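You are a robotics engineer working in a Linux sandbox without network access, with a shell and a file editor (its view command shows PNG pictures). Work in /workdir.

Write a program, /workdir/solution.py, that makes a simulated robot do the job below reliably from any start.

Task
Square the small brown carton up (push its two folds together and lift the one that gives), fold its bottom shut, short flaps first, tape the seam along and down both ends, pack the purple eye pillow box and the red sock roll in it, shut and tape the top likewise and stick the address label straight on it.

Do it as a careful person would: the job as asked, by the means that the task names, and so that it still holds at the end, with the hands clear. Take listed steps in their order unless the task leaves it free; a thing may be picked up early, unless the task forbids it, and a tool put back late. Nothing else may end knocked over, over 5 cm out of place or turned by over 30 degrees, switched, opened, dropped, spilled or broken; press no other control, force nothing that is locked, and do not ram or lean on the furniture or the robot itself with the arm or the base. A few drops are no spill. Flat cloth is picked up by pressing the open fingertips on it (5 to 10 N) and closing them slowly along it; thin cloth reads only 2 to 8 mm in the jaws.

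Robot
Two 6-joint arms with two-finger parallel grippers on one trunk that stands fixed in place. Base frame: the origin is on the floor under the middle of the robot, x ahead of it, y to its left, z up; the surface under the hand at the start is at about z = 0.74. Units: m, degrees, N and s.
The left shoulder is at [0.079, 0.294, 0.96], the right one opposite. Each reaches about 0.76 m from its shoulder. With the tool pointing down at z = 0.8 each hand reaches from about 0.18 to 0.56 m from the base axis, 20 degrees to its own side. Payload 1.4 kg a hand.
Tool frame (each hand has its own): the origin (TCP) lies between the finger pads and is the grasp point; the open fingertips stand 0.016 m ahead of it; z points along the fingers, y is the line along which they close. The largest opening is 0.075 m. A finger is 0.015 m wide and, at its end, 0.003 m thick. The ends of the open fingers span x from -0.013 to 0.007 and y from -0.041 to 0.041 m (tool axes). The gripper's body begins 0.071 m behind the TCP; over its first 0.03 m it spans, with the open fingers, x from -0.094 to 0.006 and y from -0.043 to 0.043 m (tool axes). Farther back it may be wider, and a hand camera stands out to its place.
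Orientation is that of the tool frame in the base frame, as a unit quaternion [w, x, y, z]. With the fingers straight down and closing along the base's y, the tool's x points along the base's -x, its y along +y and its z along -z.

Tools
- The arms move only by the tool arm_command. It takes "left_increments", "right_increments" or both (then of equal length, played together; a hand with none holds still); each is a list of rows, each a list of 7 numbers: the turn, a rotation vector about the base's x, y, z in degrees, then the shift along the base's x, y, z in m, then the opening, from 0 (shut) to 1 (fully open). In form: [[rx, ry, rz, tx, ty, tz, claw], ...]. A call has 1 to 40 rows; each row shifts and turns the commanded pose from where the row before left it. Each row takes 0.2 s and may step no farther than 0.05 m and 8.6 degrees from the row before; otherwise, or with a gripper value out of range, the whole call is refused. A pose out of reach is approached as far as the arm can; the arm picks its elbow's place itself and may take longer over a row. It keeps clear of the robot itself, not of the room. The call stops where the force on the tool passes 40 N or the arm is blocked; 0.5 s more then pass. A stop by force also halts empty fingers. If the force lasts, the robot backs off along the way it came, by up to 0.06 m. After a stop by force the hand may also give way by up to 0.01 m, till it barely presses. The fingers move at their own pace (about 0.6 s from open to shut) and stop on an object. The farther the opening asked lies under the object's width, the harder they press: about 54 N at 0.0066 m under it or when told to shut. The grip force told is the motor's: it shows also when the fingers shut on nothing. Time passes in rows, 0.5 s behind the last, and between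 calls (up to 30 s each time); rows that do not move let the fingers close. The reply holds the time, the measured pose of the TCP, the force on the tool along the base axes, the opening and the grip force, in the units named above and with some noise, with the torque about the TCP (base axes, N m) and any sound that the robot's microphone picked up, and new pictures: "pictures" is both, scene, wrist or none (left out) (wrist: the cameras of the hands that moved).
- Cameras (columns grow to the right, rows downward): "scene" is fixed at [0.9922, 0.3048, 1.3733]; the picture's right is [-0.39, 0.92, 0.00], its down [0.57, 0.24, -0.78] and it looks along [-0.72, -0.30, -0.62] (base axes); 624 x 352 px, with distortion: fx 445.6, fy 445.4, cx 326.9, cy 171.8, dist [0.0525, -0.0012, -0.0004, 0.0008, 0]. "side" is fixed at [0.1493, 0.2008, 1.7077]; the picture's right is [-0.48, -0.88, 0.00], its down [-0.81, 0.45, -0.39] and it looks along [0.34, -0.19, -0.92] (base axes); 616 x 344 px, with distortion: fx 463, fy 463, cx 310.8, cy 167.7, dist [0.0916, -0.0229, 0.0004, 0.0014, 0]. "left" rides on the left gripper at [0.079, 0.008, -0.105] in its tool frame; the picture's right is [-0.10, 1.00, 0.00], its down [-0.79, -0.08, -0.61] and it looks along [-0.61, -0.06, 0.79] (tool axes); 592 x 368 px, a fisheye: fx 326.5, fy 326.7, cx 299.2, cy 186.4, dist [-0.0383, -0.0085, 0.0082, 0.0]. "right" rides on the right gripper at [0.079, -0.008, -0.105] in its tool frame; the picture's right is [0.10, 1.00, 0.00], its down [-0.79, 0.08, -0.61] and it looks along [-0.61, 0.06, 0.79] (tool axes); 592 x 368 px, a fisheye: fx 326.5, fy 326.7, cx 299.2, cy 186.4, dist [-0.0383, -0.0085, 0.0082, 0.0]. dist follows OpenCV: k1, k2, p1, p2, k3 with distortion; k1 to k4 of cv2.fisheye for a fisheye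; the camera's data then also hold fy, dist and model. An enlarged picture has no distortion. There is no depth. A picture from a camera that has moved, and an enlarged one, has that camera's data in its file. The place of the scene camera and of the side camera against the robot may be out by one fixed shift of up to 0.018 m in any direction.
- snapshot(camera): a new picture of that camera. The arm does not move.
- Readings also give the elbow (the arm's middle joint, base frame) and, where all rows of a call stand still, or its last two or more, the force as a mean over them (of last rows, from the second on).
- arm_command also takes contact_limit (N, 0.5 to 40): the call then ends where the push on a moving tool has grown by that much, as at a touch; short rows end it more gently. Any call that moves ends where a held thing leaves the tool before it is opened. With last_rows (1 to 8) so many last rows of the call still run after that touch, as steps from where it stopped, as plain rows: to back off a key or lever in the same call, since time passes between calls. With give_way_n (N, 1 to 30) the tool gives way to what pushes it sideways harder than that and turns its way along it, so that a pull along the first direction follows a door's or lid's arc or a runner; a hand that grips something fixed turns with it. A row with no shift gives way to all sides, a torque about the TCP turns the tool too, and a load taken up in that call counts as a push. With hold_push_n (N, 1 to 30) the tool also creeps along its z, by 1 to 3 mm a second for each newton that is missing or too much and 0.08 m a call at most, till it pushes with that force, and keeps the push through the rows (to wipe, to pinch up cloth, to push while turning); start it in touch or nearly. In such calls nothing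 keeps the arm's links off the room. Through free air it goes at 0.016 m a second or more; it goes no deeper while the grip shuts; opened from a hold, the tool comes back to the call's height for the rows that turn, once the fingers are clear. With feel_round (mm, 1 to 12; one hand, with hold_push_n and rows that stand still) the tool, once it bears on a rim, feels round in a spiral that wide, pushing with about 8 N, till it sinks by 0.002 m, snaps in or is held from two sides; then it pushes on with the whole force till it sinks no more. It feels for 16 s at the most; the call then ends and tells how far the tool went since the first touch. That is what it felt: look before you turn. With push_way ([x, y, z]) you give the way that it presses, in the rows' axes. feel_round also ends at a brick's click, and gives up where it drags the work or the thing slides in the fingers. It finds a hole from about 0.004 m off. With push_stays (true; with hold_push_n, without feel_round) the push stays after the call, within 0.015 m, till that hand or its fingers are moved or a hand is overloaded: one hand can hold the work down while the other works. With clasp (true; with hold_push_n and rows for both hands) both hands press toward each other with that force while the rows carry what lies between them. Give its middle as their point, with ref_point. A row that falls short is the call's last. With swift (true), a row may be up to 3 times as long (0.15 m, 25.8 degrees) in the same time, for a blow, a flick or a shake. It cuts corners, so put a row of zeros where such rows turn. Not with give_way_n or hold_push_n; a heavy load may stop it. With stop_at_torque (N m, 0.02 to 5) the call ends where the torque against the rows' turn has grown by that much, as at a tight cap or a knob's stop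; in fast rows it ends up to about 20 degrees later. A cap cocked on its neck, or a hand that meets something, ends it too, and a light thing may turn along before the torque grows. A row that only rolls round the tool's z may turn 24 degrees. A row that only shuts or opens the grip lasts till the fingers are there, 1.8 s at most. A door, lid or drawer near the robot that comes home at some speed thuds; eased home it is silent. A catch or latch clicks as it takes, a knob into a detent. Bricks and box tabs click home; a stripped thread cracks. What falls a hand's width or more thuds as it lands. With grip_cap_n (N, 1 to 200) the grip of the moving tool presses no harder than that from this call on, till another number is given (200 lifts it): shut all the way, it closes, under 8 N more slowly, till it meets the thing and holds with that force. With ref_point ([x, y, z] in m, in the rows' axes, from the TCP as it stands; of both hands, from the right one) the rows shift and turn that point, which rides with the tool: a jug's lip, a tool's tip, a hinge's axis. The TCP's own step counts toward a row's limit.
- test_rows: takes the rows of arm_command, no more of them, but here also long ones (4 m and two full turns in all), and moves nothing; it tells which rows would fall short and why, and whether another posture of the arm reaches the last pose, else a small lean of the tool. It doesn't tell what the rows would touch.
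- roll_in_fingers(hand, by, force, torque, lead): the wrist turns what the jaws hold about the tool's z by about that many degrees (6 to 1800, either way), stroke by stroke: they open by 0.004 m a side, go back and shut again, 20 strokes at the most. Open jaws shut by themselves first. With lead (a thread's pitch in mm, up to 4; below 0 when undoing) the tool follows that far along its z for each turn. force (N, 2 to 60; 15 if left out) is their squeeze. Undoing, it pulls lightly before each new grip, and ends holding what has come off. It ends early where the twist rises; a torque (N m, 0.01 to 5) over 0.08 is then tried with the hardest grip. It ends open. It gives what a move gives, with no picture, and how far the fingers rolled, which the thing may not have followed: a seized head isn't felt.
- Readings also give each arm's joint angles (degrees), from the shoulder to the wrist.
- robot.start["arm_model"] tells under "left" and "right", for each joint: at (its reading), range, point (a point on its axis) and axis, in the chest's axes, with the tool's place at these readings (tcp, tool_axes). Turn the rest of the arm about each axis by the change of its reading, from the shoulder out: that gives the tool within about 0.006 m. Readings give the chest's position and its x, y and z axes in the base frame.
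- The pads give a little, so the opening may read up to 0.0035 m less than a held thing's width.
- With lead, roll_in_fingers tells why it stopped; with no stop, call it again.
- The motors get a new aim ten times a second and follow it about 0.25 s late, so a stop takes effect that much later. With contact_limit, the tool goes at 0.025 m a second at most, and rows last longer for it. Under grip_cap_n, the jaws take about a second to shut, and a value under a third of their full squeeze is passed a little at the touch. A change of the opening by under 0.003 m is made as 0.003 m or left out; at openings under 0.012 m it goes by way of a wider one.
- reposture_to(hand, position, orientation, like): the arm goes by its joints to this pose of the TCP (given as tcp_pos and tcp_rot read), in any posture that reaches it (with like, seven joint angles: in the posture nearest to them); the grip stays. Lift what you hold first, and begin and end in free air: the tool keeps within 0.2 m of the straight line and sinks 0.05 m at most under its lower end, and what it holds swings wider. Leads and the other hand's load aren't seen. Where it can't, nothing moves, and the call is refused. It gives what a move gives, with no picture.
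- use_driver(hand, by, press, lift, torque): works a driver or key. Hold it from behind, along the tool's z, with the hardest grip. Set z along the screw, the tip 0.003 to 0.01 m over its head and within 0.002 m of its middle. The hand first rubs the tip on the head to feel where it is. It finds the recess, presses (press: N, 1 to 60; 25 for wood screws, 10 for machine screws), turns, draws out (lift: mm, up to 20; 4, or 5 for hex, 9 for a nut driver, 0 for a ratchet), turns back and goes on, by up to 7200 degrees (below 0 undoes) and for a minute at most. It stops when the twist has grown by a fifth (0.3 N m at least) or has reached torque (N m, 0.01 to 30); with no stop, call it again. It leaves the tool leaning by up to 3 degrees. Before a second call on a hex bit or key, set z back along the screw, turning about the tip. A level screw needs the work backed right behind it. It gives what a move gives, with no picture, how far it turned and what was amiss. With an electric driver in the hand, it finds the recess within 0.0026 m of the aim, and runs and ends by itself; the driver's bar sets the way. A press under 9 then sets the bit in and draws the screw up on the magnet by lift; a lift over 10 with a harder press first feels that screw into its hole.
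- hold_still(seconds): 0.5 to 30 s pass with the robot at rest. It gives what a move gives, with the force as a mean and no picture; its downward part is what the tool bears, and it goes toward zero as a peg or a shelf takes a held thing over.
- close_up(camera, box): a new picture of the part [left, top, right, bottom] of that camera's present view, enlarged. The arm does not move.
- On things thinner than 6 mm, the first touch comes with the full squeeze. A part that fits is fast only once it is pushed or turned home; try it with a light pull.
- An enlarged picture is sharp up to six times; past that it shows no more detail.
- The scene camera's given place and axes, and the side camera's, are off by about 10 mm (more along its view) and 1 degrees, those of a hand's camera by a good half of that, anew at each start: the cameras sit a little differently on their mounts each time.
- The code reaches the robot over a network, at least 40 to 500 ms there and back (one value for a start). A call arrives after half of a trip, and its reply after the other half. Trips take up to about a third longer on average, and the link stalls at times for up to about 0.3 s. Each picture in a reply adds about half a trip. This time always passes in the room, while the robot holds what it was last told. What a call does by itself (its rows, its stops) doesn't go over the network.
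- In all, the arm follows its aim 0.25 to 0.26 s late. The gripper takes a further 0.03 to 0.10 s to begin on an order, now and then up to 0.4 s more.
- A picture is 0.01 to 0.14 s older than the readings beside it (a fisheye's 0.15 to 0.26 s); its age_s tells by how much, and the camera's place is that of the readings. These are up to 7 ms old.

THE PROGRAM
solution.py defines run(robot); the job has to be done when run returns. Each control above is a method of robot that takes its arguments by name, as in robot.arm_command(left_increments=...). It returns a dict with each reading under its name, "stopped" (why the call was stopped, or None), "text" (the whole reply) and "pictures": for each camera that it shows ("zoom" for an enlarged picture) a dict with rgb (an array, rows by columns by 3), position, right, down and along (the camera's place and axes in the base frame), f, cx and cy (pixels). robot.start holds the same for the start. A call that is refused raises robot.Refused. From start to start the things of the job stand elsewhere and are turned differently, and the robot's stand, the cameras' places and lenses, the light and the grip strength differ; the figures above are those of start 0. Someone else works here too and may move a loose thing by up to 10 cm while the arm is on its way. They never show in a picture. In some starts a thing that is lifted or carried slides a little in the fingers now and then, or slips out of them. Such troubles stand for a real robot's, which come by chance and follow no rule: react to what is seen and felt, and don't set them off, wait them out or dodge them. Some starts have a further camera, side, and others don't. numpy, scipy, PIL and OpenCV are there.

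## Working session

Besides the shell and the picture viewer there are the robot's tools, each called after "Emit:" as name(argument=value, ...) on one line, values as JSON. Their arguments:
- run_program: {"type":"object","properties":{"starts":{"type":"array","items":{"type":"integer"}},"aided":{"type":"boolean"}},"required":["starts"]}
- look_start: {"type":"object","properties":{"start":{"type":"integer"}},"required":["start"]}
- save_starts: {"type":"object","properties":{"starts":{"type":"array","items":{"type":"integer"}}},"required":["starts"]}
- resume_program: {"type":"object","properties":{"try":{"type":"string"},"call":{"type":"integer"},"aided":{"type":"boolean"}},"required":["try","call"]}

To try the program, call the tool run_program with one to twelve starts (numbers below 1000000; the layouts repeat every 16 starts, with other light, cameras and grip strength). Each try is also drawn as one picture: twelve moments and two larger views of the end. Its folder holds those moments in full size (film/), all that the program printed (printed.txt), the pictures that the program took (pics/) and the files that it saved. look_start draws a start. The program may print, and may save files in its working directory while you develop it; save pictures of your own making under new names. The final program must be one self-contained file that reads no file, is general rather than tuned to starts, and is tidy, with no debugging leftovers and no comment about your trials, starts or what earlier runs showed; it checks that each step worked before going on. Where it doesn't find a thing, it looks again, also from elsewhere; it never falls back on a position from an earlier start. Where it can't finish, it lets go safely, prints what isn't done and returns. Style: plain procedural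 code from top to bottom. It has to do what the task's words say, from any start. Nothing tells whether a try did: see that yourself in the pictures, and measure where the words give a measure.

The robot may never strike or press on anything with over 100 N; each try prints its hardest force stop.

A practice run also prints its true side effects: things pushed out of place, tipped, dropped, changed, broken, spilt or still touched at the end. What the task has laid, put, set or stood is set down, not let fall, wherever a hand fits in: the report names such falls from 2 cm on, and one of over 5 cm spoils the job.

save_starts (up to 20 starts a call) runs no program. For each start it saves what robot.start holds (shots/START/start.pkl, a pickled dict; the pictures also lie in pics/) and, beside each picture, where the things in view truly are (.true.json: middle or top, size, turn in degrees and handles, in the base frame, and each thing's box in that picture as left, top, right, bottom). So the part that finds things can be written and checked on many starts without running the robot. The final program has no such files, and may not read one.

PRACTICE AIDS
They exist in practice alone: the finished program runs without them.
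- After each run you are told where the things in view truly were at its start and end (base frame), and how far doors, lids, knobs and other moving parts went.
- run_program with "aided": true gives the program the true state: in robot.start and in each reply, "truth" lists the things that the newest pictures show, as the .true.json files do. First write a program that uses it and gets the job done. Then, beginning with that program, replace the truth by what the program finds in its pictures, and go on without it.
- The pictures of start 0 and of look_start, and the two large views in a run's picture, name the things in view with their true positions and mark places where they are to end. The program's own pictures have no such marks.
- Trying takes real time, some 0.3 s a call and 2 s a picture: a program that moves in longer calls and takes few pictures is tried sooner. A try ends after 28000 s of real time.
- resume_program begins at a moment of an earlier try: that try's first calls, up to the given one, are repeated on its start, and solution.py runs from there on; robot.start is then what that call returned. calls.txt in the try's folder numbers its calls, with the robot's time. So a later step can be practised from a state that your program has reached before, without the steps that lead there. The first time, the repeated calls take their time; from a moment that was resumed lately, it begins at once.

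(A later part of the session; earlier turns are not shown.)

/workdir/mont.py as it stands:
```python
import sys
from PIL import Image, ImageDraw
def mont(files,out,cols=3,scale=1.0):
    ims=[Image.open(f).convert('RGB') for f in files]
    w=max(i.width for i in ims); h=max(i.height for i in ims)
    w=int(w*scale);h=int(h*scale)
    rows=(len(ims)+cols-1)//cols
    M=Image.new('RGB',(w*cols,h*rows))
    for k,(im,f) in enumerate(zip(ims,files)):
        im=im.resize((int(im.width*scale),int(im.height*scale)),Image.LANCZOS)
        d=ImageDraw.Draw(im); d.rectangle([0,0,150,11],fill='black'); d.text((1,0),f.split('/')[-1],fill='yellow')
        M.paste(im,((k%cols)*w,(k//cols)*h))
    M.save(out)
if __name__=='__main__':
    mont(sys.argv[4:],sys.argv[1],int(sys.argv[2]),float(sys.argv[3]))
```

```bash
cd /workdir && ls dev && wc -l dev/[a-h]_*.py dev/dbg.py && cat b.sh v.sh l.sh
```

```text
a_base.py
b_move.py
c_cam.py
d_fit.py
dbg.py
e_cal.py
f_carton.py
g_flaps.py
h_label.py
h_pack.py
h_tape.py
kin.py
off.py
t1.py
t10.py
t11.py
t12.py
t13.py
t14.py
t15.py
t16.py
t17.py
t18.py
t19.py
t2.py
t20.py
t21.py
t22.py
t23.py
t24.py
t25.py
t26.py
t27.py
t28.py
t29.py
t3.py
t30.py
t31.py
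t32.py
t33.py
t34.py
t35.py
t36.py
t37.py
t38.py
t4.py
t5.py
t6.py
t7.py
t8.py
t9.py
t_grid.py
t_kin.py
x01.py
x02.py
x03.py
x04.py
x05.py
x06.py
x07.py
x08.py
x09.py
x10.py
x11.py
x12.py
x13.py
x14.py
x15.py
x16.py
x17.py
x18.py
x19.py
x20.py
x21.py
x22.py
x23.py
x24.py
x25.py
x26.py
x27.py
x28.py
x29.py
x30.py
x31.py
x32.py
x33.py
x34.py
x35.py
x36.py
x37.py
x38.py
x39.py
x40.py
x41.py
x42.py
x43.py
  100 dev/a_base.py
  282 dev/b_move.py
   49 dev/c_cam.py
  195 dev/d_fit.py
  266 dev/e_cal.py
  250 dev/f_carton.py
  176 dev/g_flaps.py
   57 dev/h_label.py
   87 dev/h_pack.py
  161 dev/h_tape.py
  167 dev/dbg.py
 1790 total
#!/bin/bash
# b.sh xNN : build solution.py from parts + experiment
cd /workdir/dev; cat [a-h]_*.py dbg.py $1.py > ../solution.py; python3 -m py_compile ../solution.py
#!/bin/bash
# v.sh [cols] [scale] [glob] [dir]: montage of z_*.png of the newest run, print its log
cd /workdir; d=${4:-$(ls -dt runs/* | head -1)}; echo $d $(date +%H:%M); cat $d/log.txt | cut -c1-230 | tail -${N:-70}; tail -1 $d/calls.txt
python3 mont.py /tmp/a.png ${1:-3} ${2:-1} $(ls -tr $d/z_${3:-*}.png | sort -V)
#!/bin/bash
# l.sh n [lines]: logs of the newest n runs
cd /workdir; for d in $(ls -dt runs/* | head -$1 | sort); do echo "== $d $(tail -1 $d/calls.txt)"; cut -c1-${W:-200} $d/log.txt | grep -E "${G:-.}" | tail -${2:-20}; done
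```

```bash
cd /workdir && cat dev/a_base.py dev/b_move.py dev/c_cam.py
```

```text
import itertools
import math
import numpy as np
import cv2
from scipy.optimize import least_squares
from scipy.spatial.transform import Rotation

TABLE = 0.74
SIGN = {"left": 1.0, "right": -1.0}
LOW = np.array([-148.0, -88.0, 2.0, -88.0, 2.0, -118.0])
HIGH = np.array([173.0, 118.0, 175.0, 88.0, 178.0, 118.0])
EX, EY, EZ = np.eye(3)


def vec(*a):
    return np.array(a, float)


def unit(v):
    v = np.asarray(v, float)
    return v / np.linalg.norm(v)


def turn(axis, degrees):
    return cv2.Rodrigues(unit(axis) * math.radians(degrees))[0]


def rot(v):
    return cv2.Rodrigues(np.asarray(v, float))[0]


def unrot(R):
    return Rotation.from_matrix(R).as_rotvec()


def pose(R, p):
    T = np.eye(4)
    T[:3, :3], T[:3, 3] = R, p
    return T


def inv(T):
    return pose(T[:3, :3].T, -T[:3, :3].T @ T[:3, 3])


def apply(T, p):
    return np.asarray(p, float) @ T[:3, :3].T + T[:3, 3]


def aim(z, x):
    """Tool axes with the fingers along z and the camera's side towards x."""
    z = unit(z)
    x = unit(np.asarray(x, float) - z * np.dot(x, z))
    return np.column_stack([x, np.cross(z, x), z])


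def links(hand, q):
    """Frames of the six links and of the tool, for joint angles in degrees."""
    s = SIGN[hand]
    T = pose(turn(EZ, -s * q[0]), (0.06, 0.3 * s, 0.96))
    out = [T]
    for shift, axis, angle in (((0.02, 0, 0), EY, q[1]), ((0, 0, 0.264), EY, q[2] - 90),
                               ((0.245, 0, 0.06), EY, q[3]), ((0.074, 0, 0), EZ, s * (q[4] - 90)),
                               ((0, 0, 0), EX, -s * q[5])):
        T = T @ pose(turn(axis, angle), shift)
        out.append(T)
    out.append(T @ pose(aim(EX, -EZ), (0.1663, 0, -0.044)))
    return out


def joints_for(hand, T):
    """Joint angles for a tool pose, and the margin (degrees) to the nearest limit."""
    s = SIGN[hand]
    w = apply(T, (-0.044, 0, -0.1663)) - (0.06, 0.3 * s, 0.96)
    yaw = math.atan2(w[1], w[0])
    R = turn(EZ, -math.degrees(yaw)) @ T[:3, :3]
    side = math.asin(np.clip(R[1, 2], -1, 1))
    pitch = math.atan2(-R[2, 2], R[0, 2])
    x = (turn(EY, math.degrees(pitch)) @ turn(EZ, math.degrees(side))).T @ R[:, 0]
    roll = math.atan2(x[1], -x[2])
    r = math.hypot(w[0], w[1]) - 0.02 - 0.074 * math.cos(pitch)
    h = w[2] + 0.074 * math.sin(pitch)
    upper, fore, d = 0.264, math.hypot(0.245, 0.06), math.hypot(r, h)
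    far = max(0.0, d - (upper + fore))
    bend = math.acos(np.clip((d * d - upper ** 2 - fore ** 2) / (2 * upper * fore), -1, 1))
    q1 = math.degrees(math.atan2(r, h) - math.atan2(fore * math.sin(bend), upper + fore * math.cos(bend)))
    q2 = math.degrees(bend + math.atan2(0.06, 0.245))
    q = vec(-s * math.degrees(yaw), q1, q2, math.degrees(pitch) - q1 - q2 + 90,
            90 + s * math.degrees(side), -s * math.degrees(roll))
    margin = min(np.min(q - LOW), np.min(HIGH - q), math.degrees(bend) - 15 - 1000 * far)
    return q, margin


def read_pose(reply, hand):
    w, x, y, z = reply[hand + "_tcp_rot"]
    return pose(Rotation.from_quat([x, y, z, w]).as_matrix(), reply[hand + "_tcp_pos"])


def read_joints(reply, hand):
    return np.array(reply[hand + "_joint angles"], float)[[0, 1, 3, 4, 5, 6]]


# ---------------------------------------------------------------- motion
# Poses are true ones in the base frame; S["errors"] turns them into what each arm reads.

S = {}
OTHER = {"left": "right", "right": "left"}
TIP = vec(0, 0, 0.013)
STIFFNESS = vec(80, 80, 80, 10, 10, 10)
STICK = vec(0.2, 0.47, 0.38, 0.45, 0.35, 0.35)
MOST_LEAD = vec(6, 6, 6, 14, 14, 10)
TRUNK = [(pose(np.eye(3), (0.02, 0, 0.845)), vec(0.14, 0.42, 0.03)), (pose(np.eye(3), (-0.02, 0, 1.1)), vec(0.04, 0.04, 0.4))]


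class Trouble(Exception):
    pass


def begin(robot):
    S.clear()
    S.update(robot=robot, reply=robot.start, claw={h: 1.0 for h in SIGN}, load={h: None for h in SIGN},
             errors={h: np.zeros(18) for h in SIGN}, things={}, brown={}, goal={}, told={}, lead={}, drag={}, push={},
             weight={h: (TIP, np.zeros(3)) for h in SIGN})
    take_stock(SIGN)


def stand(hand, errors):
    shoulder = pose(np.eye(3), (0.06, 0.3 * SIGN[hand], 0.96))
    return shoulder @ pose(rot(np.radians(errors[6:9])), errors[9:12] / 1000) @ inv(shoulder)


def true_links(hand, q, errors=None):
    errors = S["errors"][hand] if errors is None else errors
    return stand(hand, errors) @ np.array(links(hand, q + errors[:6]))


def joints(hand, T):
    """The joint readings at which the tool truly is at T, and their margin to the limits."""
    errors = S["errors"][hand]
    q = joints_for(hand, inv(stand(hand, errors)) @ T)
    return q[0] - errors[:6], min(q[1] + 8, np.min(q[0] - errors[:6] - LOW), np.min(HIGH - q[0] + errors[:6]))


def tool(hand):
    return true_links(hand, joints_for(hand, read_pose(S["reply"], hand))[0])[-1]


def at_tip(R, p, point=TIP):
    return pose(R, np.asarray(p, float) - R @ point)


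def shifted(T, d):
    return pose(T[:3, :3], T[:3, 3] + np.asarray(d, float))


def backed(T, d):
    return shifted(T, -d * T[:3, 2])


def between(A, B, t):
    R = rot(unrot(B[:3, :3] @ A[:3, :3].T) * t) @ A[:3, :3]
    return pose(R, A[:3, 3] + t * (B[:3, 3] - A[:3, 3]))


def gap(A, B):
    return np.linalg.norm(B[:3, 3] - A[:3, 3]), math.degrees(np.linalg.norm(unrot(B[:3, :3] @ A[:3, :3].T)))


def levers(hand, q, point):
    """For each joint, the degrees that it gives to a force at a point of the tool and to a torque."""
    frames = np.array(links(hand, q))
    axes = frames[range(6), :3, (2, 1, 1, 1, 2, 0)] * vec(-SIGN[hand], 1, 1, 1, SIGN[hand], -SIGN[hand])[:, None]
    return np.degrees(np.c_[np.cross(axes, apply(frames[6], point) - frames[:6, :3, 3]), axes] / STIFFNESS[:, None])


def strain(hand, q):
    """How far the joints' aims must run ahead for the hand to bear its load and give its push."""
    return sum((levers(hand, q, point)[:, :3] @ force for point, force in (S["weight"][hand], S["push"][hand]) if force.any()), np.zeros(6))


def mend(hands, gain=1.0):
    """Lets the joints' aims run ahead by what the soft joints trail, leaving a push as strong as it is."""
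    for h in hands:
        (point, force), goal, now = S["push"][h], S["goal"][h], tool(h)
        way = force / max(np.linalg.norm(force), 1e-9)
        trail = joints(h, shifted(goal, way * ((apply(now, point) - apply(goal, point)) @ way)))[0] - joints(h, now)[0]
        S["lead"][h] = np.clip(S["lead"][h] + gain * trail, -MOST_LEAD, MOST_LEAD)


def push(hand, force=(0, 0, 0), point=TIP):
    S["push"][hand] = (point, np.array(force, float))


def relax(hands):
    for hand in hands:
        S["lead"][hand] = np.zeros(6)
        push(hand)


def move(paths, claw=None, step=0.02, wait=0, **options):
    """Leads the hands through their lists of poses together; returns why it stopped, or None."""
    paths = {h: (list(p) if isinstance(p, list) else [p]) for h, p in paths.items()}
    for h, c in (claw or {}).items():
        S["claw"][h] = float(np.clip(c, 0, 1))
        paths.setdefault(h, [S["goal"][h]])
    track = {h: [S["goal"][h]] for h in paths}
    for k in range(max(len(p) for p in paths.values())):
        legs = {h: (track[h][-1], p[min(k, len(p) - 1)]) for h, p in paths.items()}
        gaps = [gap(*leg) for leg in legs.values()]
        n = max(1, math.ceil(max(max(d / step, a / min(7.5, 300 * step)) for d, a in gaps) - 1e-6))
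        for h, leg in legs.items():
            track[h] += [between(*leg, (i + 1) / n) for i in range(n)]
    told = {}
    for h, poses in track.items():
        if joints(h, poses[-1])[1] < min(-2, joints(h, poses[0])[1] - 1):
            raise Trouble(f"the {h} arm does not reach")
        angles = np.array([q + strain(h, q) for q in (joints(h, T)[0] for T in poses)]) + S["lead"][h]
        fading = np.clip(1 - np.arange(len(poses)) / min(len(poses) - 1, 4), 0, 1)
        angles += fading[:, None] * (joints_for(h, S["told"][h])[0] - STICK * S["drag"][h] - angles[0])
        told[h] = [S["told"][h]]
        for last, q in zip(angles, angles[1:]):
            S["drag"][h] = np.clip(S["drag"][h] + (q - last) / 0.2, -1, 1)
            told[h].append(links(h, np.clip(q + STICK * S["drag"][h], LOW + 1, HIGH - 1))[-1])
    rows = {h: [] for h in told}
    for k in range(len(told[h]) - 1):
        n = math.ceil(max(max(d / 0.048, a / 8.4, 0.5) for d, a in (gap(*poses[k:k + 2]) for poses in told.values())))
        for h, poses in told.items():
            A, B = poses[k:k + 2]
            rows[h] += [(np.r_[np.degrees(unrot(B[:3, :3] @ A[:3, :3].T)), B[:3, 3] - A[:3, 3]] / n).round(7).tolist() + [S["claw"][h]]] * n
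    rows = {h: r + [[0.0] * 6 + [S["claw"][h]]] * wait for h, r in rows.items()}
    for k in range(0, len(rows[h]), 40):
        S["reply"] = S["robot"].arm_command(**{h + "_increments": r[k:k + 40] for h, r in rows.items()}, **options)
        if S["reply"]["stopped"]:
            take_stock(paths)
            if "contact_limit" not in options:
                raise Trouble("a move was stopped: " + S["reply"]["stopped"][:120])
            return S["reply"]["stopped"]
    S["goal"].update({h: poses[-1] for h, poses in track.items()})
    S["told"].update({h: poses[-1] for h, poses in told.items()})
    return None


def take_stock(hands):
    relax(hands)
    S["goal"].update({h: tool(h) for h in hands})
    S["drag"].update({h: np.zeros(6) for h in hands})
    S["told"].update({h: read_pose(S["reply"], h) for h in hands})


def settle(targets, tries=3, tolerance=0.002):
    """In free air, takes out what the soft joints leave between the aim and the tool."""
    for _ in range(tries):
        off = {h: T for h, T in targets.items() if max(gap(tool(h), T)[0] / tolerance, gap(tool(h), T)[1] / 1.5) > 1}
        if not off:
            break
        mend(off)
        move(off)


def hand_balls(width):
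    """Balls (x, y, z, radius) that cover a hand, in its tool frame."""
    balls = [(-0.044, 0, -0.12, 0.036), (-0.044, 0, -0.165, 0.042), (0.088, 0, -0.12, 0.018),
             (0.055, 0, -0.124, 0.012), (0.025, 0, -0.127, 0.012), (0, 0, -0.128, 0.012)]
    for s in (-1, 1):
        y = s * width / 2
        balls += [(-0.001, y + s * 0.002, 0.009, 0.006), (-0.005, y + s * 0.003, -0.006, 0.01),
                  (-0.011, y + s * 0.005, -0.025, 0.015), (-0.008, y + s * 0.01, -0.05, 0.016),
                  (-0.036, y + s * 0.01, -0.05, 0.016)]
        balls += [(x, s * max(width / 2 + 0.012, 0.029), -0.08, 0.022) for x in (-0.008, -0.044, -0.08)]
    return np.array(balls)


def arm_balls(hand, q):
    frames = true_links(hand, q)
    balls = hand_balls(0.075 * S["claw"][hand])
    if S["load"][hand] is not None:
        balls = np.vstack([balls, S["load"][hand]])
    parts = [(frames[6], balls),
             (frames[3], np.array([(0, 0, 0, 0.042), (0.03, 0, 0.04, 0.035), (0.074, 0, 0.045, 0.038)])),
             (frames[2], np.array([(0, 0, 0, 0.05)] + [(x, 0, 0.06, 0.04) for x in (0.02, 0.08, 0.14, 0.2)])),
             (frames[1], np.array([(0, 0, z, 0.045) for z in (0.07, 0.135, 0.2)]))]
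    return np.vstack([np.column_stack([apply(T, b[:, :3]), b[:, 3]]) for T, b in parts])


def room(balls, slabs):
    """The least distance between balls and slabs."""
    T, half = np.array([s[0] for s in slabs]), np.array([s[1] for s in slabs])
    d = np.abs(np.einsum("sbi,sij->sbj", balls[None, :, :3] - T[:, None, :3, 3], T[:, :3, :3])) - half[:, None]
    return (np.linalg.norm(np.maximum(d, 0), axis=2) + np.minimum(d.max(2), 0) - balls[:, 3]).min()


def clearance(hand, q, skip=(), other=None):
    """How far an arm keeps from the table, the things on it, the robot's plate and the other arm."""
    balls = arm_balls(hand, q)
    slabs = list(TRUNK)
    slabs += [s for name, thing in S["things"].items() if name not in skip for s in thing]
    least = room(balls[:-3], slabs)
    if "table" not in skip:
        least = min(least, (balls[:, 2] - balls[:, 3]).min() - TABLE)
    if "arm" not in skip:
        other = arm_balls(OTHER[hand], joints(OTHER[hand], S["goal"][OTHER[hand]])[0]) if other is None else other
        apart = np.linalg.norm(balls[:, None, :3] - other[None, :, :3], axis=2) - balls[:, None, 3] - other[None, :, 3]
        least = min(least, apart.min() - 0.01)
    return least


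def route(hand, T, skip=(), spare=0.025):
    """Poses that lead the hand by its joints to T, clear of everything; None where there is no way."""
    a, b = joints(hand, S["goal"][hand])[0], joints(hand, T)[0]
    a, b = np.clip(a, LOW + 1.5, HIGH - 1.5), np.clip(b, LOW + 1.5, HIGH - 1.5)
    other = arm_balls(OTHER[hand], joints(OTHER[hand], S["goal"][OTHER[hand]])[0])
    weight = vec(1, 1, 0.9, 0.5, 0.4, 0.25)
    ends = [(q, clearance(hand, q, skip, other) - 0.002) for q in (a, b)]

    def free(q):
        need = min([spare] + [c + 0.0012 * np.linalg.norm((q - e) * weight) for e, c in ends])
        return clearance(hand, q, skip, other) >= need

    def line(p, q):
        n = max(1, math.ceil(np.linalg.norm((q - p) * weight) / 2.5))
        return [p + (q - p) * (k + 1) / n for k in range(n)]

    def open_line(p, q):
        points = line(p, q)
        return all(free(x) for k in (4, 2, 1, 3, 0) for x in points[k::5])

    way = [a, b]
    if not open_line(a, b):
        chance = np.random.default_rng(0)
        trees = [[(a, None)], [(b, None)]]
        for k in range(1500):
            side = k % 2
            centre = (a, b, (a + b) / 2 - (0, 25, 10, 0, 0, 0))[chance.integers(3)]
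            q = np.clip(centre + chance.normal(size=6) * chance.uniform(3, 30) / weight ** 0.7, LOW + 5, HIGH - 5)
            q[2] = max(q[2], 35)
            near = [min(t, key=lambda node: np.linalg.norm((node[0] - q) * weight)) for t in trees]
            if not free(q) or not open_line(near[side][0], q):
                continue
            trees[side].append((q, near[side]))
            if open_line(q, near[1 - side][0]):
                way = [q]
                while near[0]:
                    way, near[0] = [near[0][0]] + way, near[0][1]
                while near[1]:
                    way, near[1] = way + [near[1][0]], near[1][1]
                break
        else:
            return None
        for _ in range(25):
            i, j = sorted(chance.uniform(0, len(way) - 1, 2))
            p, q = (way[int(t)] + (way[int(t) + 1] - way[int(t)]) * (t % 1) for t in (i, j))
            if int(i) != int(j) and open_line(p, q):
                way = way[:int(i) + 1] + [p, q] + way[int(j) + 1:]
    points = [x for p, q in zip(way, way[1:]) for x in line(p, q)]
    poses, last = [], S["goal"][hand]
    for P, following in zip(*(lambda c: (c, c[1:]))([true_links(hand, q)[-1] for q in points])):
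        d, angle = gap(last, following)
        if d > 0.04 or angle > 7.4:
            poses.append(P)
            last = P
    return poses + [T]


def travel(hand, T, claw=None, skip=(), step=0.04, exact=False):
    if claw is not None:
        S["claw"][hand], claw = max(claw, S["claw"][hand]), {hand: claw}
    poses = route(hand, T, skip) or route(hand, T, skip, 0.008)
    if poses is None:
        raise Trouble(f"the {hand} arm finds no clear way")
    relax([hand])
    move({hand: poses}, claw, step)
    settle({hand: T}, *((3, 0.002) if exact else (1, 0.012)))


def reach(hand, T, claw=None, skip=()):
    """Travels to T; where things are near, by way of a pose over it from which the hand comes down slowly."""
    over = shifted(T, 0.05 * EZ)
    if clearance(hand, joints(hand, T)[0], ("carton", "arm")) < 0.05 and joints(hand, over)[1] > 4:
        travel(hand, over, claw, skip)
        move({hand: T}, step=0.012)
    else:
        travel(hand, T, claw, skip)


# ---------------------------------------------------------------- cameras

def camera_pose(pic):
    u, _, v = np.linalg.svd(np.column_stack([pic["right"], pic["down"], pic["along"]]))
    return pose(u @ v, pic["position"])


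def project(pic, T, points):
    """Pixels of base-frame points in a picture whose camera stands at T."""
    p = (np.asarray(points, float) - T[:3, 3]) @ T[:3, :3]
    k = pic.get("dist")
    if pic.get("model") == "fisheye":
        r = np.hypot(p[..., 0], p[..., 1]) + 1e-12
        a = np.arctan2(r, p[..., 2])
        s = a * (1 + k[0] * a ** 2 + k[1] * a ** 4 + k[2] * a ** 6 + k[3] * a ** 8) / r
        x, y = p[..., 0] * s, p[..., 1] * s
    else:
        z = np.maximum(p[..., 2], 1e-3)
        x, y = p[..., 0] / z, p[..., 1] / z
        if k is not None:
            r = np.minimum(x * x + y * y, 2.0)
            s = 1 + k[0] * r + k[1] * r * r + k[4] * r ** 3
            x, y = (x * s + 2 * k[2] * x * y + k[3] * (r + 2 * x * x), y * s + k[2] * (r + 2 * y * y) + 2 * k[3] * x * y)
    return np.stack([pic["f"] * x + pic["cx"], pic.get("fy", pic["f"]) * y + pic["cy"]], -1)


def rays(pic, T, pixels):
    """Unit directions in the base frame that the pixels look along."""
    pixels = np.asarray(pixels, float)
    x = (pixels[..., 0] - pic["cx"]) / pic["f"]
    y = (pixels[..., 1] - pic["cy"]) / pic.get("fy", pic["f"])
    k = pic.get("dist")
    r = np.hypot(x, y) + 1e-12
    a = r.copy()
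    if pic.get("model") == "fisheye":
        for _ in range(8):
            a = r / (1 + k[0] * a ** 2 + k[1] * a ** 4 + k[2] * a ** 6 + k[3] * a ** 8)
    else:
        for _ in range(0 if k is None else 8):
            a = r / (1 + k[0] * a ** 2 + k[1] * a ** 4 + k[4] * a ** 6)
        a = np.arctan(a)
    return np.stack([x / r * np.sin(a), y / r * np.sin(a), np.cos(a)], -1) @ T[:3, :3].T


def on_level(pic, T, pixels, z):
    d = rays(pic, T, pixels)
    return T[:3, 3] + d * ((z - T[2, 3]) / np.minimum(d[..., 2:], -1e-3))
```

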